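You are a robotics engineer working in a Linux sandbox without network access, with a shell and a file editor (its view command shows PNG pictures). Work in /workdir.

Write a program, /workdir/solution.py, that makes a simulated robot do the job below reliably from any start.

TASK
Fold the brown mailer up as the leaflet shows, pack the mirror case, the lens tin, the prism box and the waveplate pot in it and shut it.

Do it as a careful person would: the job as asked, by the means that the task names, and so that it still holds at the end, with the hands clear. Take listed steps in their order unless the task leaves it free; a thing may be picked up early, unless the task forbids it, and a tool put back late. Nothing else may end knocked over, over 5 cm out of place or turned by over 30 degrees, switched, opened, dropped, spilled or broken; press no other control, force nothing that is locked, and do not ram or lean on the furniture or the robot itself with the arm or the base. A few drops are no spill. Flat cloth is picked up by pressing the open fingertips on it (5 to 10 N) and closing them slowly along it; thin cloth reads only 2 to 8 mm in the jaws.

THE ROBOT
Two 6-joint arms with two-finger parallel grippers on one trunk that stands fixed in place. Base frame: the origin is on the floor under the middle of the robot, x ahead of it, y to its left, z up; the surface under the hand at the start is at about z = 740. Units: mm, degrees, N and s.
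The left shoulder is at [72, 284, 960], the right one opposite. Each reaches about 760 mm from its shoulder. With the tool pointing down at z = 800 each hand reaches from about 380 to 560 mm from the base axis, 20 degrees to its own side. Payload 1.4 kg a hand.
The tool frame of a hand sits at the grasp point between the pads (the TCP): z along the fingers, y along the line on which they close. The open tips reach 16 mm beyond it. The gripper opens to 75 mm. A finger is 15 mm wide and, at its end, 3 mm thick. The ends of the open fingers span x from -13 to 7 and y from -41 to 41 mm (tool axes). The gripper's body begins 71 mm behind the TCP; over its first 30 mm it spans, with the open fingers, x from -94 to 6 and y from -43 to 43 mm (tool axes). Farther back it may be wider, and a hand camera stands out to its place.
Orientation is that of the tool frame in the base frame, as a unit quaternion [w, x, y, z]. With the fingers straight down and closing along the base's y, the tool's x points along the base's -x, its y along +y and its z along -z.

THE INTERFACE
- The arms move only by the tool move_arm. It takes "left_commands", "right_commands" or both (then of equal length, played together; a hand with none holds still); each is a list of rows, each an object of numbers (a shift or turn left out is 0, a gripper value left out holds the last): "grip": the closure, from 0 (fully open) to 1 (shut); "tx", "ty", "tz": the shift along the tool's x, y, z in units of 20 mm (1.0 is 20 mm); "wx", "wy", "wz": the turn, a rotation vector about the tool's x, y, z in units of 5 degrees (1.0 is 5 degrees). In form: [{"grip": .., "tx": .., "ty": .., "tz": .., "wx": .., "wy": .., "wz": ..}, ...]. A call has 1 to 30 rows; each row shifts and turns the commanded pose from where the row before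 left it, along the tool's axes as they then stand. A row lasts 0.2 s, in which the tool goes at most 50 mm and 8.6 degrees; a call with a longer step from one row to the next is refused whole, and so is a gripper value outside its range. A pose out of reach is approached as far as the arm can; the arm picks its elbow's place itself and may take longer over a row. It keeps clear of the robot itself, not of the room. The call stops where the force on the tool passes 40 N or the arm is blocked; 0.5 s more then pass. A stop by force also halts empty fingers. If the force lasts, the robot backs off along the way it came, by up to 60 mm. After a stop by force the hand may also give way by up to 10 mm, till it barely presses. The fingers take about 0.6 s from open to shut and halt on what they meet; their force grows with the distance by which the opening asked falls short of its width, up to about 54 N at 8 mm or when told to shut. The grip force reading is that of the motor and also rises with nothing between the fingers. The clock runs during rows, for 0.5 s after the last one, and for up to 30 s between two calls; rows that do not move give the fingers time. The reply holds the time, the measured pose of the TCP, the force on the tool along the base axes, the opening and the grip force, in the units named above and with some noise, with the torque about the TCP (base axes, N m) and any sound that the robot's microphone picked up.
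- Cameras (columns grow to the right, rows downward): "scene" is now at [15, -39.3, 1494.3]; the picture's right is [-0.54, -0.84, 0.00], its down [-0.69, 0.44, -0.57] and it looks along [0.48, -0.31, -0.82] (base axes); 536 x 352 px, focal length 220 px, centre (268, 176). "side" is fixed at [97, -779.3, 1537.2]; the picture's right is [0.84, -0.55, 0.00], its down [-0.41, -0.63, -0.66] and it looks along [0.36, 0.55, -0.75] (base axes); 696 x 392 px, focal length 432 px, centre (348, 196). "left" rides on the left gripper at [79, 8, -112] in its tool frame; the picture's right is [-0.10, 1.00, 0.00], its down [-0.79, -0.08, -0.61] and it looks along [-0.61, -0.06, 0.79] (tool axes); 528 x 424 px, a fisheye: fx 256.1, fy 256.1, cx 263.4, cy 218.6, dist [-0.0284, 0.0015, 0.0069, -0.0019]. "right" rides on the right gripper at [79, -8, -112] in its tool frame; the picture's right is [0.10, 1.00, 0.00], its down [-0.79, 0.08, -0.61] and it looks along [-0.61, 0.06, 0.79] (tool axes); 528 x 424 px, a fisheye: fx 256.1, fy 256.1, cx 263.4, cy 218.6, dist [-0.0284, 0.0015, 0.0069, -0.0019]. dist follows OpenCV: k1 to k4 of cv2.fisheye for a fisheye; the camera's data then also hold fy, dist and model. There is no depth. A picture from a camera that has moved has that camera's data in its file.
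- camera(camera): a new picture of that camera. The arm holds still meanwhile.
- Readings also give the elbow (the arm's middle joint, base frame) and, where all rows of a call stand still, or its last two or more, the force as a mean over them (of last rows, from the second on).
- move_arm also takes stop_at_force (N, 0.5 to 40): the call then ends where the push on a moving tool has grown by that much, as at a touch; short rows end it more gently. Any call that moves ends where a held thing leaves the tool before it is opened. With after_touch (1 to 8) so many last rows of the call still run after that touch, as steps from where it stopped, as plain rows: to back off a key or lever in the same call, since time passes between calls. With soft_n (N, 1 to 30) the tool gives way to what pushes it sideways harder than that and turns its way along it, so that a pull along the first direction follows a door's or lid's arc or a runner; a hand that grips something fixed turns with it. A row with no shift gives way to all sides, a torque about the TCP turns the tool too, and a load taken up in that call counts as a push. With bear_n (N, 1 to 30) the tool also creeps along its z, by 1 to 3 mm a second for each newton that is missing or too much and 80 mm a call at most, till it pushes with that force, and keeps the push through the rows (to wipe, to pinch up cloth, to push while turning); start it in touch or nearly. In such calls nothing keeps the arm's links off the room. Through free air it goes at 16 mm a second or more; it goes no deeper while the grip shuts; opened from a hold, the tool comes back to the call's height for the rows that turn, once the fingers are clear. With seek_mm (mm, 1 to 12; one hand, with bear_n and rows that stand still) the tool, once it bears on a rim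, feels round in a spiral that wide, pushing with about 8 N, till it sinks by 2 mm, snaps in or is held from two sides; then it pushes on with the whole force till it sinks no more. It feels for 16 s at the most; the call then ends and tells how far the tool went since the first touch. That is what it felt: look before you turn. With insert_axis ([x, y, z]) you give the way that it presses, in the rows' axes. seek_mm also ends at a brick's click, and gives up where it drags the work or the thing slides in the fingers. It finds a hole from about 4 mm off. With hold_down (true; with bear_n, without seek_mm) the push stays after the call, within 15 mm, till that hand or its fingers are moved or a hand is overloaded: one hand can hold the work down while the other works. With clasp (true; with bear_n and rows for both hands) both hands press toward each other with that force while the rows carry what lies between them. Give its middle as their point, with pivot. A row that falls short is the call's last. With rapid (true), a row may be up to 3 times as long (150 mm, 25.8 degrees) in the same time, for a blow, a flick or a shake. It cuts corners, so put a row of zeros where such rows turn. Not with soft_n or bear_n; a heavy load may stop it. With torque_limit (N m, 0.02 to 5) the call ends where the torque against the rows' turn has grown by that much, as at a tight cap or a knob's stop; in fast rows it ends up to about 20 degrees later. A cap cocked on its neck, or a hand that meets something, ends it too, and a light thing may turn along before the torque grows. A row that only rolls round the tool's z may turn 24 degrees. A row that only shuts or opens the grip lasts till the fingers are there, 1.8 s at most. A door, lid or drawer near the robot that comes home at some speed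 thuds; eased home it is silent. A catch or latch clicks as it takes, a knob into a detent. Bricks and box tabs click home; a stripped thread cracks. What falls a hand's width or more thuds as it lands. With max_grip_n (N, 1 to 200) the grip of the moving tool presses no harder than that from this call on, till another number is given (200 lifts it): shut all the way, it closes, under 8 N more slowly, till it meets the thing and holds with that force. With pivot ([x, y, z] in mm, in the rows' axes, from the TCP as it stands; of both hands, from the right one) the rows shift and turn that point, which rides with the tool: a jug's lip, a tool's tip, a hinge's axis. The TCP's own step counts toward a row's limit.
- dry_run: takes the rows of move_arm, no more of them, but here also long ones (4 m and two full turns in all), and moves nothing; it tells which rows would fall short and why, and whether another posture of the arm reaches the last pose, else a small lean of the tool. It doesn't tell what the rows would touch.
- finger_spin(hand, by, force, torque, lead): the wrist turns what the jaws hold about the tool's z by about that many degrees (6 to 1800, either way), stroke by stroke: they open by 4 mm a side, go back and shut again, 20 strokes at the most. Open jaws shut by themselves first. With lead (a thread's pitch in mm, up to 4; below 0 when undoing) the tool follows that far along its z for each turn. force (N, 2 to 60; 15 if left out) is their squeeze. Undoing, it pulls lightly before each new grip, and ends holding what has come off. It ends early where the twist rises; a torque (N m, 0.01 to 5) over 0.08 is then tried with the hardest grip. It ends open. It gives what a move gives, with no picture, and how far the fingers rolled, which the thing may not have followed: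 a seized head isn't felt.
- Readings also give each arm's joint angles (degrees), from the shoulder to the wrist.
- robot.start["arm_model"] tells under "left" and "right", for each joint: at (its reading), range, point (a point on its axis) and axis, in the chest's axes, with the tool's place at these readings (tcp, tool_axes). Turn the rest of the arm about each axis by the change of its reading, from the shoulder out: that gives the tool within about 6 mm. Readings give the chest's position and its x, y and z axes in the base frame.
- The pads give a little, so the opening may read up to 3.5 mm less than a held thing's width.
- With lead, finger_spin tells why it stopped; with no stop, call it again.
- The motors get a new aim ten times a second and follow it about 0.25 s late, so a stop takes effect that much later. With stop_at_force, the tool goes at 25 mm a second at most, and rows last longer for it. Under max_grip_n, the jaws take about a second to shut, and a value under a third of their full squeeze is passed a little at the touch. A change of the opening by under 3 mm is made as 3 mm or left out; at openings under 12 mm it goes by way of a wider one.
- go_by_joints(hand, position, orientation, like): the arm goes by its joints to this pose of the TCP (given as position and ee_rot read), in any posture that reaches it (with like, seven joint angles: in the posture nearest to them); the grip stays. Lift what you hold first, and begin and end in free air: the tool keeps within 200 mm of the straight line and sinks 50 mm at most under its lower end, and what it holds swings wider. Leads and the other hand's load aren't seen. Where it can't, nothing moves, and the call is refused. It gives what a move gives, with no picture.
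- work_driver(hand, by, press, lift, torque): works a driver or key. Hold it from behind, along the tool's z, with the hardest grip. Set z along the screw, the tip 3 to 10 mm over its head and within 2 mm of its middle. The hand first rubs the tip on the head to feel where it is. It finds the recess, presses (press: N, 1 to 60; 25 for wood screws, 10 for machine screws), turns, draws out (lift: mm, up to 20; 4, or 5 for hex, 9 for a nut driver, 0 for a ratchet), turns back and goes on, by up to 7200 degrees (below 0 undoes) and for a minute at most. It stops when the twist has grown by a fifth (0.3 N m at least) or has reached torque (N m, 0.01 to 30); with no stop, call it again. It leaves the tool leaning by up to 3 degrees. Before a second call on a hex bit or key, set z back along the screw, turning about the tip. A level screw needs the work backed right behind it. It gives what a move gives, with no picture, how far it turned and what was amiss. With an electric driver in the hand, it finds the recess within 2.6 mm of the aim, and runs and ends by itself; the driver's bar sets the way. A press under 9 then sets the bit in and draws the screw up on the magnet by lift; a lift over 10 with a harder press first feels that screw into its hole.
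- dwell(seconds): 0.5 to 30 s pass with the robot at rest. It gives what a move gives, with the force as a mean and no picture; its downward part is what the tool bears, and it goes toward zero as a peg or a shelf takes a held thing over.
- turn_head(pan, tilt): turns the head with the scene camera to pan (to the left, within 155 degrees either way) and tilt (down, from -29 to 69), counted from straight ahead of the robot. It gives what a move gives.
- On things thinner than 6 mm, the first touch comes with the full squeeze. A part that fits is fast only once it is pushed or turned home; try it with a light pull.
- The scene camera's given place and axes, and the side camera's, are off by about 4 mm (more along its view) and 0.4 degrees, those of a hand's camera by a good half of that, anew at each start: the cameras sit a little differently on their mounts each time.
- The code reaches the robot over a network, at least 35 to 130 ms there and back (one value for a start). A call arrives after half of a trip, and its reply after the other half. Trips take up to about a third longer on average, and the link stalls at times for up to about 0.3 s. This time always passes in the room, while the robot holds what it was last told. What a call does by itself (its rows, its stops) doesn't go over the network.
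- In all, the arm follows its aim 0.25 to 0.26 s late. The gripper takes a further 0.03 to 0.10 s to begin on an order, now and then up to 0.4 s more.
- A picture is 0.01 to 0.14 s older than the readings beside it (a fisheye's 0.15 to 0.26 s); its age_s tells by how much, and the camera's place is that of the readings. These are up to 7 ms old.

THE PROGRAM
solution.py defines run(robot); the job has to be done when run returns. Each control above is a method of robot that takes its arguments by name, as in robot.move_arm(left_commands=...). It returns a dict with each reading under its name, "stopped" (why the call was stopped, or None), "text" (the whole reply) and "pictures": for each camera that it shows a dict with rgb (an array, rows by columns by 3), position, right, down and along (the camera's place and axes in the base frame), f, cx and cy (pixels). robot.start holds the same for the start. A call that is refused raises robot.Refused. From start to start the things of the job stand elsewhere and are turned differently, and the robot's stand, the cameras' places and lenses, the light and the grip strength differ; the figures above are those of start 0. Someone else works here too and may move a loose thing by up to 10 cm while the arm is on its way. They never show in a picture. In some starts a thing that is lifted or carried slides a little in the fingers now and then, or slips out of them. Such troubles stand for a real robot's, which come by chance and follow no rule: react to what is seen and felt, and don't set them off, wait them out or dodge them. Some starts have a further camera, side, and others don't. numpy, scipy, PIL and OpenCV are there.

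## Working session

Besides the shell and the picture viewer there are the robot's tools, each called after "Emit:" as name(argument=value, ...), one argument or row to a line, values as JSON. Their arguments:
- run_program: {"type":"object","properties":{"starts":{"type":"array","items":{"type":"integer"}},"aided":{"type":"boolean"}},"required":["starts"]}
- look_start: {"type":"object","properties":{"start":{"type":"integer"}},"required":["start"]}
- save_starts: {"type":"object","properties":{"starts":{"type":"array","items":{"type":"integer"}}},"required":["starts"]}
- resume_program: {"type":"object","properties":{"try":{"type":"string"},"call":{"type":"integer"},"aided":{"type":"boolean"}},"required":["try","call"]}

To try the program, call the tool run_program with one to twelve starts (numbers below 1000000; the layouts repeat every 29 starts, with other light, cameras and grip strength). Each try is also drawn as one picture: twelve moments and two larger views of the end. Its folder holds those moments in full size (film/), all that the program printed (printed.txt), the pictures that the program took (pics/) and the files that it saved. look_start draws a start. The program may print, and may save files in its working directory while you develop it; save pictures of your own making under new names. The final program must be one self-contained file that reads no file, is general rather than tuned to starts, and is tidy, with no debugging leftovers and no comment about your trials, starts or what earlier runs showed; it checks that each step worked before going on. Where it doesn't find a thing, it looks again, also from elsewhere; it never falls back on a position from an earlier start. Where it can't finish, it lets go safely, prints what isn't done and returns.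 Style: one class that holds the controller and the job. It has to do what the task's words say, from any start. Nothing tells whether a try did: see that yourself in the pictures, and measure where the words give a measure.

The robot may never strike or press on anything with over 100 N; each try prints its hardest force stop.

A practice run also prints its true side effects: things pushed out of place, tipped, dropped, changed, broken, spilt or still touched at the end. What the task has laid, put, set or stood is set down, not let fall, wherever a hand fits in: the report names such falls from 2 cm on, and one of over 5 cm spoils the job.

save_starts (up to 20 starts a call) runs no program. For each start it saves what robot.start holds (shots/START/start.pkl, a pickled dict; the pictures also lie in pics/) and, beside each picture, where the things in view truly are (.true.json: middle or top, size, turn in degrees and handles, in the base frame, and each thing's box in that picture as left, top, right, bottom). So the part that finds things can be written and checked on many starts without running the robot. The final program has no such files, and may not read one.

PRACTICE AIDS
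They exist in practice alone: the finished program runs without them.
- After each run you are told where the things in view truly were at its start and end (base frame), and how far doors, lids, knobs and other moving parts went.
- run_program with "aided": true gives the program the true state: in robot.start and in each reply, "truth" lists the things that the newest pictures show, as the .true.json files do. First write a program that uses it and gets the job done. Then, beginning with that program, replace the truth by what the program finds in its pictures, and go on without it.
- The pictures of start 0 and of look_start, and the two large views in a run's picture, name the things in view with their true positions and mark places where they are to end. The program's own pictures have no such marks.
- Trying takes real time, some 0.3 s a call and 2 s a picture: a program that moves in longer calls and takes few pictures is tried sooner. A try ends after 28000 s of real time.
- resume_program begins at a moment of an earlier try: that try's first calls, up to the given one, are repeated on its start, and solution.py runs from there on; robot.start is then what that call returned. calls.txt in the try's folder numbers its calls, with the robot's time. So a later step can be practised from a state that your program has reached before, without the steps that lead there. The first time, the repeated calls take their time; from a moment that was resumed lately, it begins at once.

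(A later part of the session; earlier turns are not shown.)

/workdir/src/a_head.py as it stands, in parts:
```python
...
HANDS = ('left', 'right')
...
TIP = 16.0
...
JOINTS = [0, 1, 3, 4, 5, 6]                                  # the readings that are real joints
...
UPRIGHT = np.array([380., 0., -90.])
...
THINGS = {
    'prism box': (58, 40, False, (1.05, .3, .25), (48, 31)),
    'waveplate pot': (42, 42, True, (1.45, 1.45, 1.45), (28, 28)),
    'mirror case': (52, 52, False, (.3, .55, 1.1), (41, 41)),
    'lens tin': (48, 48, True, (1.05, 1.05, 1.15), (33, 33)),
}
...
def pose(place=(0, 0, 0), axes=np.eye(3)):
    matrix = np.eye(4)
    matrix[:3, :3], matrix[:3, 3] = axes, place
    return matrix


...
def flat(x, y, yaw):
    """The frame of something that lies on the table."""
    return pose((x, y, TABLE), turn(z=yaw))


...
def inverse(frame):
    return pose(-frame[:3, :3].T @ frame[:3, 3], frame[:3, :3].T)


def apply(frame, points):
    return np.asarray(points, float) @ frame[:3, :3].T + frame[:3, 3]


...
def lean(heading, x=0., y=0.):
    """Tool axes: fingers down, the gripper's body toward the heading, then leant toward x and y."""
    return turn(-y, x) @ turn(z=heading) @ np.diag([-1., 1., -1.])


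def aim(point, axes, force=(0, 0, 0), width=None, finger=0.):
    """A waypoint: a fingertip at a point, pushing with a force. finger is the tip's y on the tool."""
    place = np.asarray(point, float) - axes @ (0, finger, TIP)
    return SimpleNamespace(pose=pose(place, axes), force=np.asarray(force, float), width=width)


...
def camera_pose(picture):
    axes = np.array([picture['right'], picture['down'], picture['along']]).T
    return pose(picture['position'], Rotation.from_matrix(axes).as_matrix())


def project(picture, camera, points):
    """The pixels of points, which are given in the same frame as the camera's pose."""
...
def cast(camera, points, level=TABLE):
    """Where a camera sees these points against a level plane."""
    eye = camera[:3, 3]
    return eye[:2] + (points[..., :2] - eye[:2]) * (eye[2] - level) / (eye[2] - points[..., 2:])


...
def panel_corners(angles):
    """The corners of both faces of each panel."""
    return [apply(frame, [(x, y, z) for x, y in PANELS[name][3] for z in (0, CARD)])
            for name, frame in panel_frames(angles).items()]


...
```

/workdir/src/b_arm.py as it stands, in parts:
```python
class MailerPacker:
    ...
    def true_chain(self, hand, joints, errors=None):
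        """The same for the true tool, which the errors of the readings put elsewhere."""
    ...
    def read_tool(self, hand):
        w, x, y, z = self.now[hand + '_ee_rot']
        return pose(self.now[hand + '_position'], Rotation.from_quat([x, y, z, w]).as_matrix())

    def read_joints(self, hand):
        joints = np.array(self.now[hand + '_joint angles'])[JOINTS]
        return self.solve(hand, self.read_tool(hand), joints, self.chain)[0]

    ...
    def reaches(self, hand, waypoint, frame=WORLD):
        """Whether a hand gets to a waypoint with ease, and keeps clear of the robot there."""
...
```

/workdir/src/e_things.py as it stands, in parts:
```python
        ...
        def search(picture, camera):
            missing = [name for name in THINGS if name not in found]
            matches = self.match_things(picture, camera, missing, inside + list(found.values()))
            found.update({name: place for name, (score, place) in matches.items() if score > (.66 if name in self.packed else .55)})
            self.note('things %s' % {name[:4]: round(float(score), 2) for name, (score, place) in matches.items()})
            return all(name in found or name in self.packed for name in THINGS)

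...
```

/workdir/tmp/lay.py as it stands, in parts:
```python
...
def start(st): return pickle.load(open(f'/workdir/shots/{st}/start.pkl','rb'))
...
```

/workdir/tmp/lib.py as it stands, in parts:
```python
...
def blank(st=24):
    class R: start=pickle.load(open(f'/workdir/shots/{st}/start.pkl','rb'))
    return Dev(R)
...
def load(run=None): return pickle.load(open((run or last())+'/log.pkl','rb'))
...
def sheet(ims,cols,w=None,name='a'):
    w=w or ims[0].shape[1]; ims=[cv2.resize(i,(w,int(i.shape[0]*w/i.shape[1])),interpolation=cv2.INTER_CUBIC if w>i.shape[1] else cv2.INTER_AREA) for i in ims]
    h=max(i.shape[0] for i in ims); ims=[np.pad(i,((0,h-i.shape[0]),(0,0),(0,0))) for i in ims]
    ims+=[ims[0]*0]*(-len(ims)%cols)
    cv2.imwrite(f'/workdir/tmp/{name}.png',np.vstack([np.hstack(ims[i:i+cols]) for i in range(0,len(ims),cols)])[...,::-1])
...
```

View /workdir/tmp/a.png

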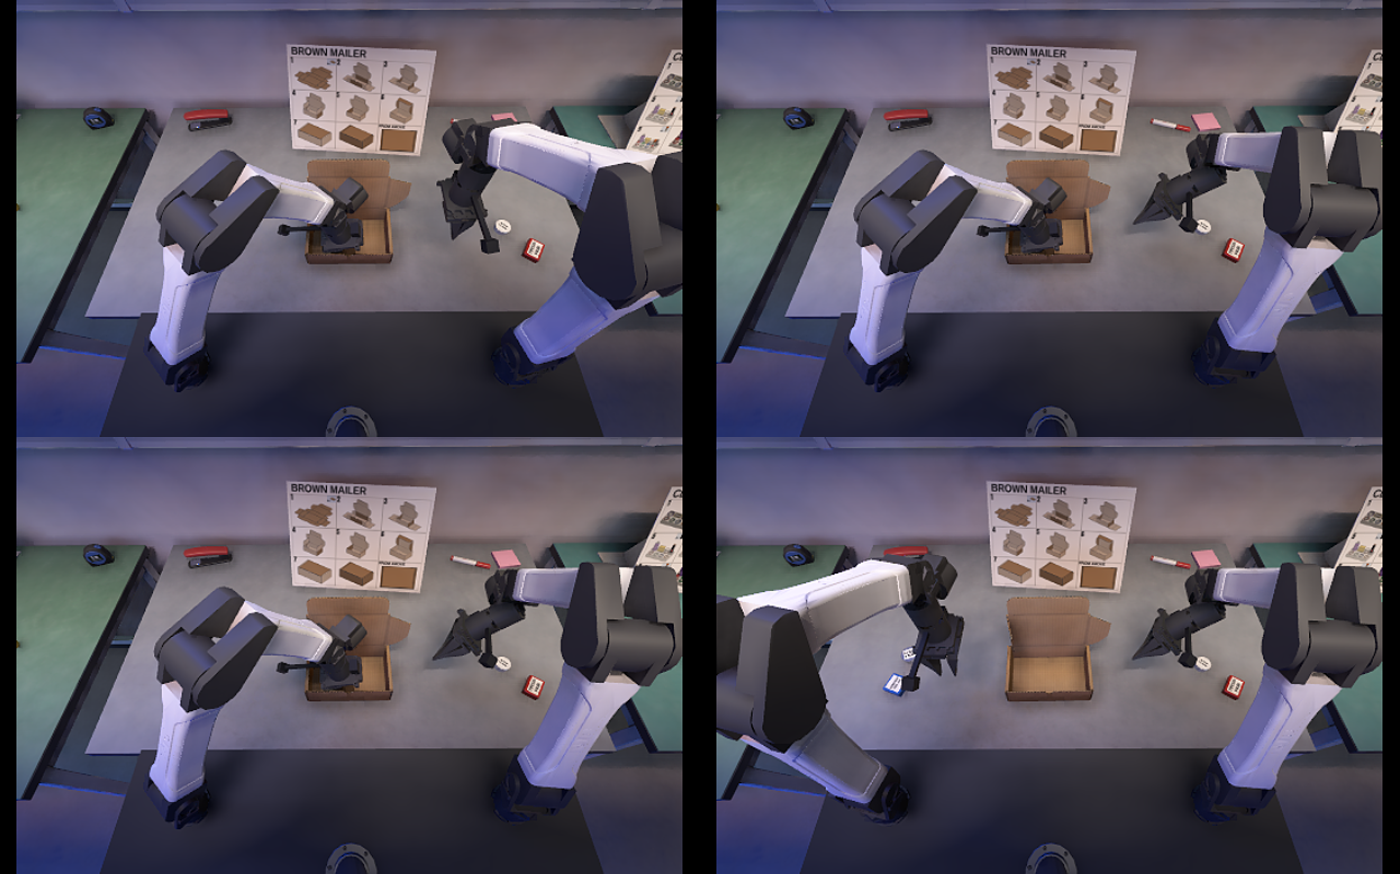

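```bash
cd /workdir && for r in 064_start2 064_start3 062_start12 058_start0; do echo == $r; grep "state 19" -A22 runs/$r/notes.txt | cut -c1-170; done
```

```text
== 064_start2
== state 19 pack the lens tin call 468
 fit 0.92 LID~-15(-16) #472 d=0,1,-1 RT=93 RI=87
guide [0 3 2] #475 d=-0,0,-1 BW=91 LID=-4 RT=95 RI=86 | l [-3 38 179] e[2 -4 -3] F[1 1 -1] w75.0
guide [0 2 4] #476 d=-0,0,-1 LID=18 | l [-3 -5 176] e[3 -1 -4] F[0 1 -1] w75.0
guide [0 -7 3] #478 d=-0,0,-1 LID=43 | l [-3 -46 154] e[3 8 -4] F[0 4 -1] w75.0
guide [0 3 0] #480 d=-0,0,-1 LID=46 | l [-3 -45 156] e[4 -5 1] F[2 -2 2] w52.2
guide [0 3 2] #481 d=-0,0,-1 TK=76 | l [-4 -36 135] e[3 -3 -3] F[-1 1 3] w52.3
guide [0 3 3] #482 d=-0,0,-1 LID=48 TK=94 | l [-3 -29 124] e[4 -3 -3] F[0 0 3] w52.5
guide [0 3 4] #483 d=-0,0,-1 LID=52 TK=110 | l [-3 -22 112] e[4 -4 -4] F[0 -2 4] w53.1
guide [0 3 5] #484 d=-0,0,-1 LID=61 TK=112 | l [-2 -27 96] e[4 -3 -5] F[-2 -2 2] w53.1
guide [0 1 4] #485 d=1,0,-1 LID=68 | l [-2 -31 83] e[5 0 -4] F[-1 -3 2] w53.0
pressed #488 d=1,0,-1 LID=84 TK=70 | l [6 -78 52] e[6 -28 -16] F[-1 -3 2] w0.0
 fit 0.90 w467/472/2070 LID~90(47) TK~90(67) #494 d=1,2,-1 LID=47 TK=67
== state 20 shut the lid call 494
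== 064_start3
== state 19 pack the lens tin call 670
 ! swing right gap 5 wanted 2 lifts (0, 0)
 fit 0.92 LID~-16(-16) #674 d=-0,1,0
guide [0 2 2] #677 d=-1,1,0 LID=-5 | l [-5 39 179] e[0 -3 -3] F[-1 3 0] w75.0
guide [0 1 3] #678 d=-1,1,0 LID=18 | l [-5 -5 177] e[1 0 -4] F[0 3 -1] w75.0
guide [0 -7 4] #680 d=-1,1,0 LID=44 | l [-6 -47 153] e[0 7 -5] F[-2 3 1] w75.0
guide [0 1 1] #682 d=-1,1,0 | l [-4 -44 156] e[2 -3 -1] F[1 -1 1] w52.5
guide [0 3 4] #683 d=-1,1,0 LID=48 TK=73 | l [-3 -39 135] e[4 -4 -5] F[-1 1 2] w52.5
guide [0 6 5] #684 d=-1,1,0 LID=50 TK=93 | l [-2 -32 123] e[5 -7 -6] F[-2 0 3] w52.5
guide [0 7 6] #685 d=-1,1,0 LID=54 TK=108 | l [-1 -23 113] e[6 -7 -6] F[0 -4 3] w53.2
guide [0 1 7] #687 d=-1,1,0 LID=60 TK=118 LW=94 RW=93 | l [0 -23 97] e[6 0 -7] F[-1 -2 1] w52.0
guide [0 -7 3] #689 d=-1,1,0 LID=67 | l [0 -29 84] e[6 8 -2] F[0 -1 1] w52.0
pressed #692 d=-1,1,0 FW=91 LID=84 TK=70 | l [5 -78 54] e[5 -28 -14] F[-2 -2 3] w0.0
 fit 0.93 w291/365/1057 LID~90(48) TK~90(71) #698 d=-0,2,0 LID=48 TK=71
== state 20 shut the lid call 698
== 062_start12
== state 19 pack the lens tin call 468
 fit 0.91 LID~-16(-17) #472 d=1,1,0
guide [0 3 0] #475 d=1,1,0 LID=-5 | l [-4 38 182] e[1 -4 0] F[-1 4 0] w75.0
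guide [0 2 2] #476 d=1,1,0 LID=17 RO=90 | l [-6 -5 177] e[0 -1 -2] F[0 3 0] w75.0
guide [0 -5 1] #478 d=1,1,0 LID=44 | l [-6 -48 153] e[0 6 -2] F[-1 3 2] w75.0
guide [0 3 0] #480 d=1,1,0 LID=46 | l [-5 -44 155] e[1 -5 1] F[1 -3 2] w52.1
guide [0 4 2] #481 d=1,1,0 TK=78 | l [-5 -36 135] e[1 -4 -3] F[-1 1 2] w52.1
guide [0 5 4] #482 d=1,1,0 LID=49 TK=96 | l [-4 -30 123] e[2 -5 -4] F[0 -2 3] w52.3
guide [0 7 6] #483 d=1,1,0 LID=53 TK=111 | l [-4 -25 111] e[2 -8 -6] F[1 -5 3] w52.4
guide [0 8 6] #484 d=1,1,0 LID=62 TK=115 | l [-4 -28 96] e[3 -8 -6] F[-1 -2 3] w52.4
guide [0 6 7] #485 d=1,1,0 LID=72 | l [-4 -32 80] e[3 -6 -8] F[0 -4 1] w52.3
pressed #488 d=1,1,0 BW=91 LID=91 TK=88 | l [3 -51 64] e[3 -1 -4] F[0 1 9] w0.0
 fit 0.92 w451/468/2208 LID~90(91) TK~90(88) #494 d=1,2,-0
== state 20 shut the lid call 494
== 058_start0
```

```bash
cd /workdir && cat > tmp/v.py <<'E'
exec(open('/workdir/tmp/lib.py').read())
s=blank(3); print(s.arms['right'].limits.T)
for run in ('064_start3','062_start2','064_start2','064_start1'):
    L=load('/workdir/runs/'+run); N=open(f'/workdir/runs/{run}/notes.txt').read().split('\n')
    cs=[int(re.search(r'#(\d+)',l)[1]) for l in N if l.startswith('under')]+[e['call'] for e in L if e['reply'].get('stopped') and 'left the tool' not in e['reply']['stopped']]
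    print(run)
    for e in L:
        if e['call'] in cs or e['call']+1 in cs:
            h=max(HANDS,key=lambda h:abs(e['now'][h+'_position'][1]))
            print(e['call'],h,np.array(e['now'][h+'_position']).round(),np.array(e['now'][h+'_joint angles'])[JOINTS].round(),e['errors'][h][:6].round(0),[np.round(e['now'][k+'_contact_force']).tolist() for k in HANDS],(e['reply'].get('stopped') or '')[:150])
E
python3 tmp/v.py; grep -n "#23[0-9]\|>> 23" runs/064_start3/notes.txt | cut -c1-260
```

```text
[[-148.  -88.    2.  -88.    2. -118.]
 [ 173.  118.  175.   88.  178.  118.]]
064_start3
219 left [363. 282. 754.] [-20.  46. 113.  32.  38. -27.] [ 0. -1.  1.  7.  2. -1.] [[0.0, 1.0, -0.0], [0.0, 0.0, -1.0]] 
220 left [361. 247. 756.] [-14.  44. 118.  23.  37. -18.] [ 0. -1.  1.  7.  2. -1.] [[0.0, 1.0, 0.0], [-1.0, -0.0, -0.0]] 
236 right [ 365. -283.  755.] [-19.  50. 106.  41.  39. -25.] [-0.  0.  1. -1.  1. -1.] [[-0.0, -0.0, -1.0], [-2.0, 2.0, 1.0]] 
237 right [ 367. -274.  757.] [-18.  50. 106.  40.  38. -23.] [-0.  0.  1. -1.  1. -1.] [[1.0, 0.0, 0.0], [0.0, -0.0, -0.0]] stopped in row 3 (right hand): the force on the tool passed its limit at 40 N (the readings are from after the stop); the commanded pose is now the me
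255 right [ 358. -283.  756.] [-20.  49. 109.  38.  39. -24.] [-0.  0.  1. -1.  1. -1.] [[-0.0, 0.0, -1.0], [-1.0, -0.0, -0.0]] 
256 right [ 356. -274.  757.] [-19.  48. 110.  37.  38. -23.] [-0.  0.  1. -1.  1. -1.] [[0.0, 1.0, 0.0], [0.0, 0.0, -0.0]] stopped in row 3 (right hand): the force on the tool passed its limit at 40 N (the readings are from after the stop); the commanded pose is now the me
274 right [ 345. -280.  755.] [-20.  47. 113.  36.  39. -24.] [-0.  0.  1. -1.  1. -1.] [[-0.0, -0.0, -1.0], [-2.0, -1.0, 2.0]] 
275 right [ 347. -248.  755.] [-15.  45. 118.  26.  38. -15.] [-0.  0.  1. -1.  1. -1.] [[0.0, -0.0, -0.0], [1.0, -1.0, -1.0]] 
062_start2
237 right [ 368. -281.  751.] [-18.  50. 105.  41.  41. -30.] [ 0.  0.  0.  1. -1.  3.] [[-1.0, 1.0, -1.0], [-1.0, 0.0, 0.0]] 
238 right [ 367. -257.  751.] [-14.  49. 108.  36.  39. -25.] [ 0.  0.  0.  1. -1.  3.] [[0.0, 0.0, -0.0], [1.0, -1.0, 0.0]] stopped in row 3 (right hand): the force on the tool passed its limit at 40 N (the readings are from after the stop); the commanded pose is now the me
256 right [ 364. -281.  751.] [-18.  49. 108.  39.  40. -28.] [ 0.  0.  0.  1. -1.  3.] [[-0.0, -0.0, -2.0], [-1.0, 0.0, 1.0]] 
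257 right [ 363. -248.  750.] [-13.  47. 113.  29.  39. -20.] [ 0.  0.  0.  1. -1.  3.] [[1.0, -1.0, -0.0], [1.0, -2.0, -1.0]] 
273 left [367. 273. 759.] [-18.  50. 106.  40.  38. -20.] [ 0. -0.  1. -2.  1. -3.] [[-1.0, 0.0, 1.0], [-1.0, 0.0, -1.0]] 
274 left [365. 241. 760.] [-13.  47. 112.  30.  37. -12.] [ 0. -0.  1. -2.  1. -3.] [[2.0, 2.0, -2.0], [1.0, -1.0, -0.0]] 
064_start2
243 right [ 379. -270.  751.] [-16.  51. 104.  40.  40. -27.] [ 0. -0.  0.  1. -1.  3.] [[-1.0, 0.0, -1.0], [-1.0, -0.0, 1.0]] 
244 right [ 378. -238.  751.] [-11.  49. 108.  32.  39. -20.] [ 0. -0.  0.  1. -1.  3.] [[1.0, -0.0, -1.0], [1.0, -1.0, -2.0]] 
260 left [367. 285. 759.] [-20.  50. 106.  40.  39. -21.] [ 0. -0.  1. -2.  1. -3.] [[-2.0, -1.0, 0.0], [-1.0, -1.0, -0.0]] 
261 left [370. 253. 759.] [-15.  48. 110.  32.  37. -13.] [ 0. -0.  1. -2.  1. -3.] [[1.0, 0.0, -1.0], [-1.0, -1.0, -0.0]] 
064_start1
236 right [ 364. -278.  757.] [-19.  48. 110.  36.  38. -23.] [ 0. -1.  1.  4.  2. -5.] [[0.0, -0.0, -1.0], [-0.0, 0.0, 0.0]] 
237 right [ 362. -244.  757.] [-14.  46. 115.  27.  37. -15.] [ 0. -1.  1.  4.  2. -5.] [[0.0, 0.0, -0.0], [1.0, -1.0, -1.0]] 
253 left [359. 280. 755.] [-19.  48. 110.  37.  39. -24.] [-0. -0.  1.  0.  0. -1.] [[-1.0, -1.0, 0.0], [1.0, -0.0, -1.0]] 
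254 left [361. 250. 756.] [-14.  46. 114.  29.  38. -16.] [-0. -0.  1.  0.  0. -1.] [[1.0, 0.0, -2.0], [0.0, 1.0, -1.0]] 
68:pinch #232 d=0,-1,0 FW=88 | l [-67 -68 35] e[1 -1 0] F[0 -1 2] w2.2
69: fit 0.95 FW~87(89) BW~75(75) #234 d=-0,0,0
70: >> 237 stopped in row 3 (right hand): the force on the tool passed its limit at 40 N (the readings are from after the stop); the commanded pose is now the measured one
71:MISHAP raise the right side: stopped in row 3 (right hand): the force on the tool passed its limit at 40 N (the readings are from after the stop); the commanded pose is now the measured one #237 d=-1,-1,0 tilt 11 FW=78
```

```bash
cd /workdir && cat > tmp/v.py <<'E'
exec(open('/workdir/tmp/lib.py').read())
s=blank(3)
for run,cs in (('064_start3',(236,237,255,256,274,275)),('062_start2',(237,238,256,257))):
    L=load('/workdir/runs/'+run)
    for e in L:
        if e['call'] in cs:
            s.now=e['now']; s.arms['right'].errors=e['errors']['right']
            T=s.true_chain('right',s.read_joints('right'))[0]
            print(run,e['call'],'tip',apply(T,(0,0,TIP)),'z',T[:3,2]*100,'| body',apply(T,[(-94,y,-71) for y in(-43,43)])[:,2],apply(T,(0,0,-100)),{k[:4]:e['T'][k]['centre'][:2] for k in THINGS if e['T'][k]['centre'][1]<0},[l for l in e['reply']['text'].split('\n') if 'hardest' in l or 'heard' in l])
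E
python3 tmp/v.py; cat runs/064_start3/printed.txt | cut -c1-200
```

```text
064_start3 236 tip [ 367.  -269.5  745.3] z [  9.2  78.1 -61.7] | body [772.4 839.8] [ 356.3 -360.1  816.9] {'pris': [352.0, -511.0], 'wave': [661.0, -354.0]} []
064_start3 237 tip [ 368.6 -260.1  747.5] z [  9.5  79.3 -60.2] | body [772.3 840.8] [ 357.6 -352.1  817.3] {'pris': [352.0, -511.0], 'wave': [661.0, -354.0]} ['stops so far: 1, the hardest at 40 N']
064_start3 255 tip [ 359.8 -268.9  745.6] z [ 10.8  77.9 -61.8] | body [773.3 840.6] [ 347.3 -359.2  817.3] {'pris': [352.0, -511.0], 'wave': [661.0, -354.0]} ['stops so far: 1, the hardest at 40 N']
064_start3 256 tip [ 358.3 -260.3  747.7] z [ 10.6  79.1 -60.2] | body [772.2 840.6] [ 346.  -352.1  817.5] {'pris': [352.0, -511.0], 'wave': [661.0, -354.0]} ['stops so far: 2, the hardest at 40 N']
064_start3 274 tip [ 347.5 -266.4  745.3] z [ 11.8  78.2 -61.2] | body [771.7 839.4] [ 333.8 -357.1  816.3] {'pris': [352.0, -511.0], 'wave': [661.0, -354.0]} ['stops so far: 2, the hardest at 40 N']
064_start3 275 tip [ 348.6 -234.1  745.2] z [ 11.8  77.9 -61.5] | body [772.  839.5] [ 334.9 -324.5  816.6] {'pris': [352.0, -511.0], 'wave': [661.0, -354.0]} ['stops so far: 2, the hardest at 40 N']
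062_start2 237 tip [ 372.5 -270.1  745.7] z [  6.   78.7 -61.4] | body [772.6 840.1] [ 365.5 -361.4  816.9] {'pris': [272.0, -500.0], 'wave': [523.0, -392.0]} []
062_start2 238 tip [ 371.5 -246.   746.7] z [  5.8  79.9 -59.9] | body [770.9 839.5] [ 364.8 -338.6  816.2] {'pris': [272.0, -500.0], 'wave': [523.0, -392.0]} ['stops so far: 1, the hardest at 40 N']
062_start2 256 tip [ 368.5 -269.7  746.3] z [  8.1  78.4 -61.5] | body [773.3 840.7] [ 359.1 -360.7  817.6] {'pris': [272.0, -500.0], 'wave': [523.0, -392.0]} ['stops so far: 1, the hardest at 40 N']
062_start2 257 tip [ 367.3 -236.7  745.1] z [  8.4  78.6 -61.3] | body [771.6 839.2] [ 357.6 -327.8  816.1] {'pris': [272.0, -500.0], 'wave': [523.0, -392.0]} ['stops so far: 1, the hardest at 40 N']
Trying to raise the right side: stopped in row 3 (right hand): the force on the tool passed its limit at 40 N (the readings are from after the stop); the commanded pose is now the measured one
Trying to raise the right side: stopped in row 3 (right hand): the force on the tool passed its limit at 40 N (the readings are from after the stop); the commanded pose is now the measured one
Trying to pack the waveplate pot: the waveplate pot is not in the fingers
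Trying to pack the lens tin: the lens tin does not get down to the floor
Trying to pack the lens tin: the lens tin does not get down to the floor
DONE 698
```

```bash
cd /workdir && for r in 064_start2 064_start3 062_start12; do echo == $r; grep "^placed\|^packed\|^see\|^down.*w[4-7]\|MISHAP pack\|inside" runs/$r/notes.txt | tail -42 | grep -v inside | cut -c1-170; done; python3 tmp/sum.py 064 | grep -A1 "start[23] " | cut -c1-250
```

```text
== 064_start2
see mirror case 0.79 [1.3 2.6 0.1] #36 d=-0,-0,0 true-est [1.9 0.3] z749 yaw 135 tilt 0
down #39 d=-0,-0,0 | l [461 258 748] e[0 -2 0] F[0 -1 1] w75.0
see lens tin 0.62 [0.9 1.6 0.5] #53 d=-0,-0,0 true-est [1.4 0 ] z749 yaw -37 tilt 0
down #56 d=-0,-0,0 | l [435 142 749] e[1 -4 1] F[0 0 1] w72.0
see prism box 0.76 [-0.5 0.7 -0.3] #359 d=-0,1,-1 true-est [-4.6 -0.9] z749 yaw 2 tilt 0
down #362 d=-0,1,-1 | r [273 -499 747] e[0 0 -1] F[0 -1 0] w64.3
placed #368 d=-0,1,-1 | r [-25 27 10] e[1 -2 1] F[0 0 1] w39.0
packed #372 d=-0,1,-1 true-est [-4.5 0.6] z752 yaw 2 tilt 0
see waveplate pot 0.74 [-0.2 0.8 -30.1] #388 d=-0,1,-1 true-est [-3.1 -3.5] z749 yaw -74 tilt 0
down #391 d=-0,1,-1 | r [521 -389 750] e[-1 1 2] F[0 -1 1] w65.6
placed #397 d=-0,1,-1 | r [25 34 12] e[-1 1 3] F[1 -1 2] w40.3
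packed #401 d=-0,1,-1 true-est [0.8 1.5] z752 yaw -60 tilt 0
see mirror case 0.80 [5.3 2.1 -1.3] #417 d=-0,1,-1 true-est [-0.2 -0.6] z749 yaw -165 tilt 0
down #420 d=-0,1,-1 | l [454 403 748] e[-2 3 0] F[1 0 0] w74.7
placed #426 d=-0,1,-1 | l [34 -24 11] e[1 -1 2] F[0 -1 3] w51.0
packed #430 d=1,1,0 RW=100 true-est [-3.7 0.7] z752 yaw 180 tilt 0
see lens tin 0.59 [4 0.1 -0.2] #446 d=1,1,0 true-est [-0.8 -0.5] z749 yaw -15 tilt 0
down #449 d=1,1,0 | l [533 287 751] e[2 -3 3] F[-1 1 0] w72.0
placed #455 d=1,1,0 | l [-34 -26 13] e[0 0 4] F[-1 -1 4] w46.1
packed #459 d=-0,1,-1 true-est [-2.4 0.1] z752 yaw -12 tilt 0
== 064_start3
see waveplate pot 0.73 [2.6 1.1 5.4] #506 d=-0,2,0 true-est [3.3 0.5] z749 yaw 130 tilt 0
down #509 d=-0,2,0 | r [616 -425 750] e[1 1 2] F[0 1 0] w65.8
placed #515 d=-0,2,0 | r [27 31 10] e[1 -2 1] F[1 -3 3] w40.2
packed #519 d=-0,2,0 true-est [-2.5 2.2] z752 yaw 144 tilt 0
see mirror case 0.80 [-1.4 0.8 -0.1] #535 d=-0,2,0 true-est [-3.1 0.4] z749 yaw -157 tilt 0
down #538 d=-0,2,0 | l [394 431 748] e[0 -1 0] F[0 0 1] w75.0
placed #544 d=-0,2,0 | l [30 -26 13] e[-3 -3 4] F[-2 -1 4] w51.0
packed #548 d=-0,2,1 RW=96 true-est [-1.4 -0.6] z752 yaw -180 tilt 0
see lens tin 0.68 [-1.7 1.2 0.1] #564 d=-1,0,1 true-est [-2.1 0.9] z749 yaw 136 tilt 0
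down #567 d=-1,0,1 | l [489 405 748] e[0 -1 0] F[-1 0 1] w72.0
placed #573 d=-1,0,1 | l [-31 -22 28] e[3 4 19] F[-2 -3 10] w46.0
MISHAP pack the lens tin: the lens tin does not get down to the floor #573 d=-1,0,1
see lens tin 0.68 [-1.3 1.4 -0.4] #606 d=-1,0,1 true-est [-3 0.6] z749 yaw 137 tilt 0
down #609 d=-1,0,1 | l [491 403 749] e[1 0 1] F[0 -1 0] w72.0
placed #615 d=-1,0,1 | l [-30 -19 27] e[4 7 18] F[-1 -2 10] w46.0
MISHAP pack the lens tin: the lens tin does not get down to the floor #615 d=-1,0,1
see lens tin 0.68 [-1.4 1.2 0 ] #648 d=-1,1,0 true-est [-2.9 0.4] z749 yaw 137 tilt 0
down #651 d=-1,1,0 | l [492 400 749] e[1 -1 1] F[0 0 1] w72.0
placed #657 d=-1,1,0 | l [-34 -26 11] e[0 0 2] F[0 0 3] w46.0
packed #661 d=-1,1,0 true-est [1 -2.1] z752 yaw 125 tilt 0
== 062_start12
see waveplate pot 0.87 [0 -1.9 1.7] #36 d=0,-0,0 true-est [1.9 0.1] z749 yaw -56 tilt 0
down #39 d=0,-0,0 | r [325 -179 748] e[-3 0 0] F[1 0 1] w66.0
see lens tin 0.69 [2 0.7 -0.6] #53 d=0,-0,0 true-est [-3.5 0.4] z749 yaw 98 tilt 0
down #56 d=0,-0,0 | l [540 322 749] e[-1 -2 1] F[0 0 1] w72.0
see mirror case 0.75 [4.3 0.9 -0.3] #70 d=0,-0,0 true-est [-5.3 2.4] z749 yaw 175 tilt 0
down #73 d=0,-0,0 | l [644 503 751] e[0 0 3] F[0 0 1] w75.0
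see prism box 0.70 [3.9 -0.8 -1.5] #359 d=-0,3,-1 true-est [-2.3 -1.2] z749 yaw 117 tilt 0
down #362 d=-0,3,-1 | r [533 -351 749] e[0 -1 1] F[0 0 1] w64.0
placed #368 d=-0,3,-1 | r [-25 28 12] e[1 -1 3] F[0 -1 1] w39.0
packed #372 d=-0,3,-1 true-est [-5.5 0 ] z752 yaw -180 tilt 0
see waveplate pot 0.73 [-0.4 0.9 65.5] #388 d=-0,1,-1 true-est [2.8 -3.2] z749 yaw -96 tilt 0
down #391 d=-0,1,-1 | r [412 -397 748] e[-1 0 0] F[0 0 2] w66.6
placed #397 d=-0,1,-1 | r [26 31 12] e[0 -2 3] F[1 0 1] w40.0
packed #401 d=-0,1,-1 true-est [0.3 1.2] z752 yaw -80 tilt 0
see mirror case 0.81 [-0.2 1.9 -1 ] #417 d=0,2,-1 true-est [1.8 -1.2] z749 yaw -153 tilt 0
down #420 d=0,2,-1 | l [461 504 749] e[1 1 1] F[0 0 1] w75.0
placed #426 d=0,2,-1 | l [33 -24 11] e[0 -1 2] F[-1 -2 2] w51.0
packed #430 d=1,4,1 true-est [-1 -2.1] z752 yaw -180 tilt 0
see lens tin 0.70 [0.3 0.6 -2.5] #446 d=-1,5,0 true-est [0.7 -0.9] z749 yaw 111 tilt 0
down #449 d=-1,5,0 | l [487 416 748] e[0 2 0] F[-1 0 0] w71.9
placed #455 d=-1,5,0 | l [-33 -25 11] e[1 1 2] F[-1 -2 3] w46.3
packed #459 d=-1,5,0 true-est [-1.4 -1.8] z752 yaw 97 tilt 0
== 064_start2 t=1043 calls 494 done 21
  FW=90 BW=90 LID=47 TK=67 LO=90 LT=81 LI=99 RO=90 RT=94 RI=85 LW=102 RW=100 | pris[-27, 24, 12] wave[24, 33, 12] mirr[31, -28, 12] lens[-33, -32, 12]
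== 064_start3 t=1389 calls 698 done 21
  FW=91 BW=89 LID=48 TK=71 LO=90 LT=80 LI=99 RO=90 RT=81 RI=98 LW=94 RW=93 | pris[-26, 26, 12] wave[25, 28, 12] mirr[33, -28, 12] lens[-32, -27, 12]
```

```bash
cd /workdir && cat > tmp/v.py <<'E'
exec(open('/workdir/tmp/lib.py').read())
ims=[]
for run in ('064_start2','064_start3','062_start12'):
    L=load('/workdir/runs/'+run); N=open(f'/workdir/runs/{run}/notes.txt').read().split('\n')
    cs=sorted({int(re.search(r'#(\d+)',l)[1]) for l in N if l.startswith('inside')})
    for c in (cs[1],cs[-1]):
        e=[e for e in L if e['call']==c-1][0]; ims.append(e['reply']['pictures']['left']['rgb'])
    print([l[:80] for l in N if l.startswith('inside')][-4:])
sheet(ims,3,w=480)
E
python3 tmp/v.py
```

```text
['inside prism box 0.65 #463 d=-0,1,-1 true-est [-2.2 2.2] z752 yaw 1 tilt 0', 'inside waveplate pot 0.59 #463 d=-0,1,-1 true-est [-0.6 2.1] z752 yaw -60 tilt 0', 'inside mirror case 0.57 #463 d=-0,1,-1 true-est [-2.6 2.3] z752 yaw 179 tilt 0', 'inside lens tin 0.49 #463 d=-0,1,-1 true-est [-65.9 59.2] z752 yaw -12 tilt 0']
['inside prism box 0.53 #665 d=-1,1,0 true-est [-1.3 2.2] z752 yaw 1 tilt 0', 'inside waveplate pot 0.63 #665 d=-1,1,0 true-est [2 1.6] z752 yaw 144 tilt 0', 'inside mirror case 0.53 #665 d=-1,1,0 true-est [-0.5 0.6] z752 yaw -180 tilt 0', 'inside lens tin 0.58 #665 d=-1,1,0 true-est [-55.1 57.6] z752 yaw 125 tilt 0']
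['inside prism box 0.64 #463 d=-1,5,0 true-est [-1.5 1.5] z752 yaw -179 tilt 0', 'inside waveplate pot 0.60 #463 d=-1,5,0 true-est [1.5 1.3] z752 yaw -78 tilt 0', 'inside mirror case 0.48 #463 d=-1,5,0 true-est [-1.3 1 ] z752 yaw -180 tilt 0', 'inside lens tin 0.53 #463 d=-1,5,0 true-est [-65.1 56.2] z752 yaw 97 tilt 0']
```

View /workdir/tmp/a.png

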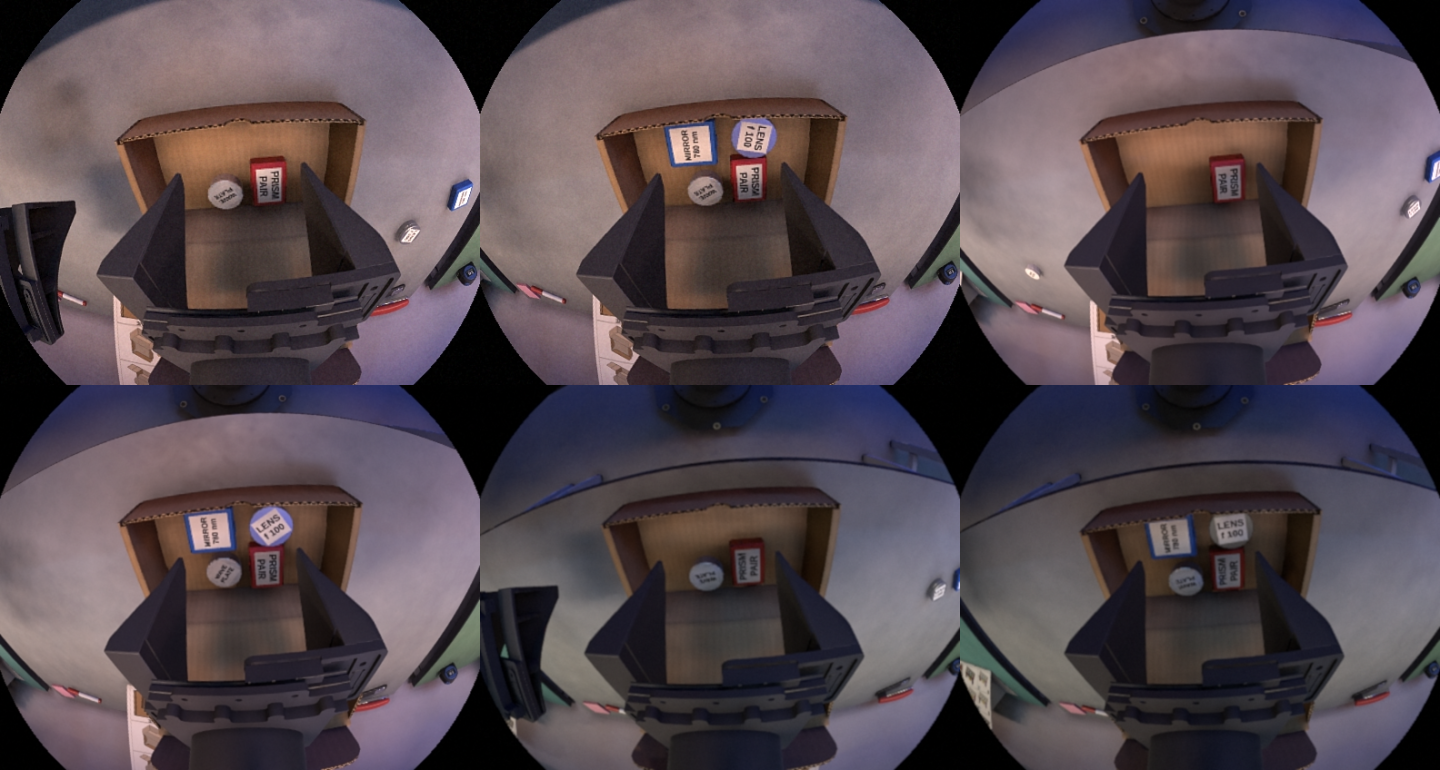

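```bash
cd /workdir && cp -r src old/src_ctx9
cat > tmp/v.py <<'E'
exec(open('/workdir/tmp/lib.py').read())
s=blank(3); s.mailer=flat(*UPRIGHT); s.side=1
p=s.robot.start['pictures']['left']; mount=inverse(s.read_tool('left'))@camera_pose(p)
pts=np.concatenate([c for L in (90,50) for c in panel_corners({'back wall':90,'front wall':90,'lid':L,'tuck flap':80,**{f'{h} {n}':a for h in HANDS for n,a in (('outer wall',90),('wall top',90),('inner wall',90),('wing',100),('front ear',90),('back ear',90))}})])
R=[]
for h,lx,ly,x,y,z in product((0,30,60,90,120,150,180),(0,-15,-30,-45,-60),(0,-20,20),(-170,-210,-250),(-80,-40,0,40),(120,160,200,240)):
    w=aim((x,y,z),lean(h,lx,ly)); cam=w.pose@mount; px=project(p,cam,pts)
    if (px[:,1]>205).any() or (np.hypot(*(px-(263,218)).T)>215).any() or (px[:,1]<12).any(): continue
    e=cam[:3,3]; sens=np.linalg.norm(cast(cam,np.array([96,-62,64.+5]),0)-cast(cam,np.array([96,-62,64.]),0))/5
    if s.reaches('left',w,s.mailer): R.append((round(sens,2),h,lx,ly,x,y,z,e.round().tolist(),cast(cam,np.array([96,-62,64.]),0).round().tolist()))
for r in sorted(R)[::-1][:14]: print(r)
print(len(R))
for r in [r for r in sorted(R)[::-1] if abs(r[7][1])<45][:10]: print(r)
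E
python3 tmp/v.py
```

```text
(np.float64(31.75), 30, -60, -20, -250, -80, 120, [-390.0, -137.0, 107.0], [813.0, 48.0])
(np.float64(31.52), 30, -60, -20, -250, 40, 120, [-390.0, -17.0, 107.0], [813.0, -129.0])
(np.float64(31.46), 30, -60, -20, -250, -40, 120, [-390.0, -97.0, 107.0], [813.0, -11.0])
(np.float64(31.38), 30, -60, -20, -250, 0, 120, [-390.0, -57.0, 107.0], [813.0, -70.0])
(np.float64(24.32), 0, -60, -20, -210, -80, 120, [-360.0, -97.0, 113.0], [697.0, -16.0])
(np.float64(19.78), 30, -60, 0, -250, 40, 120, [-398.0, 6.0, 122.0], [641.0, -137.0])
(np.float64(19.62), 30, -60, 0, -250, 0, 120, [-398.0, -34.0, 122.0], [641.0, -93.0])
(np.float64(19.57), 60, -60, -20, -250, -80, 120, [-371.0, -171.0, 121.0], [620.0, 60.0])
(np.float64(19.27), 60, -60, -20, -250, -40, 120, [-371.0, -131.0, 121.0], [620.0, 15.0])
(np.float64(19.1), 60, -60, -20, -250, 0, 120, [-371.0, -91.0, 121.0], [620.0, -30.0])
(np.float64(18.21), 30, -60, 0, -210, 40, 120, [-358.0, 6.0, 122.0], [597.0, -137.0])
(np.float64(18.04), 30, -60, 0, -210, 0, 120, [-358.0, -34.0, 122.0], [597.0, -93.0])
(np.float64(17.99), 60, -60, -20, -210, -80, 120, [-331.0, -171.0, 121.0], [576.0, 60.0])
(np.float64(17.66), 60, -60, -20, -210, -40, 120, [-331.0, -131.0, 121.0], [576.0, 15.0])
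463
(np.float64(31.52), 30, -60, -20, -250, 40, 120, [-390.0, -17.0, 107.0], [813.0, -129.0])
(np.float64(19.78), 30, -60, 0, -250, 40, 120, [-398.0, 6.0, 122.0], [641.0, -137.0])
(np.float64(19.62), 30, -60, 0, -250, 0, 120, [-398.0, -34.0, 122.0], [641.0, -93.0])
(np.float64(18.21), 30, -60, 0, -210, 40, 120, [-358.0, 6.0, 122.0], [597.0, -137.0])
(np.float64(18.04), 30, -60, 0, -210, 0, 120, [-358.0, -34.0, 122.0], [597.0, -93.0])
(np.float64(16.64), 30, -60, 0, -170, 40, 120, [-318.0, 6.0, 122.0], [552.0, -137.0])
(np.float64(16.45), 30, -60, 0, -170, 0, 120, [-318.0, -34.0, 122.0], [552.0, -93.0])
(np.float64(11.33), 60, -60, 0, -250, 40, 120, [-384.0, -25.0, 145.0], [475.0, -91.0])
(np.float64(10.39), 60, -60, 0, -210, 40, 120, [-344.0, -25.0, 145.0], [444.0, -91.0])
(np.float64(10.27), 0, -60, -20, -250, 0, 160, [-400.0, -17.0, 153.0], [455.0, -94.0])
```

```bash
cd /workdir && sed -i 's/^for r in sorted(R)\[::-1\]\[:14\].*//; s/^for r in \[r.*/for r in [r for r in sorted(R)[::-1] if abs(r[7][1])<60 and 2.3<r[0]<4.5 and r[3]==0][::2][:22]: print(r[0],r[1:])/' tmp/v.py && python3 tmp/v.py
```

```text
463
4.43 (60, -45, 0, -250, 40, 160, [-373.0, -25.0, 219.0], [290.0, -77.0])
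3.98 (90, -60, 0, -210, 40, 160, [-325.0, -39.0, 219.0], [270.0, -71.0])
3.8 (0, -45, 0, -210, 0, 200, [-357.0, 7.0, 235.0], [266.0, -88.0])
3.61 (30, -45, 0, -210, 40, 200, [-352.0, 6.0, 240.0], [259.0, -87.0])
3.54 (0, -45, 0, -170, 40, 200, [-317.0, 47.0, 235.0], [251.0, -103.0])
3.43 (0, -45, 0, -170, -40, 200, [-317.0, -33.0, 235.0], [251.0, -73.0])
3.37 (90, -45, 0, -250, 40, 160, [-346.0, -39.0, 246.0], [251.0, -70.0])
3.26 (30, -45, 0, -170, 0, 200, [-312.0, -34.0, 240.0], [244.0, -72.0])
3.06 (90, -45, 0, -210, 40, 160, [-306.0, -39.0, 246.0], [237.0, -70.0])
2.9 (0, -45, 0, -210, 0, 240, [-357.0, 7.0, 275.0], [234.0, -83.0])
2.78 (60, -30, 0, -170, 40, 160, [-274.0, -25.0, 249.0], [224.0, -75.0])
2.76 (30, -45, 0, -210, 0, 240, [-352.0, -34.0, 280.0], [229.0, -70.0])
2.65 (0, -45, 0, -170, 0, 240, [-317.0, 7.0, 275.0], [221.0, -83.0])
2.62 (0, -45, 0, -170, -40, 240, [-317.0, -33.0, 275.0], [221.0, -71.0])
2.4 (60, -30, 0, -210, 40, 200, [-314.0, -25.0, 289.0], [213.0, -72.0])
2.35 (150, -60, 0, -210, 0, 160, [-289.0, -45.0, 281.0], [209.0, -67.0])
```

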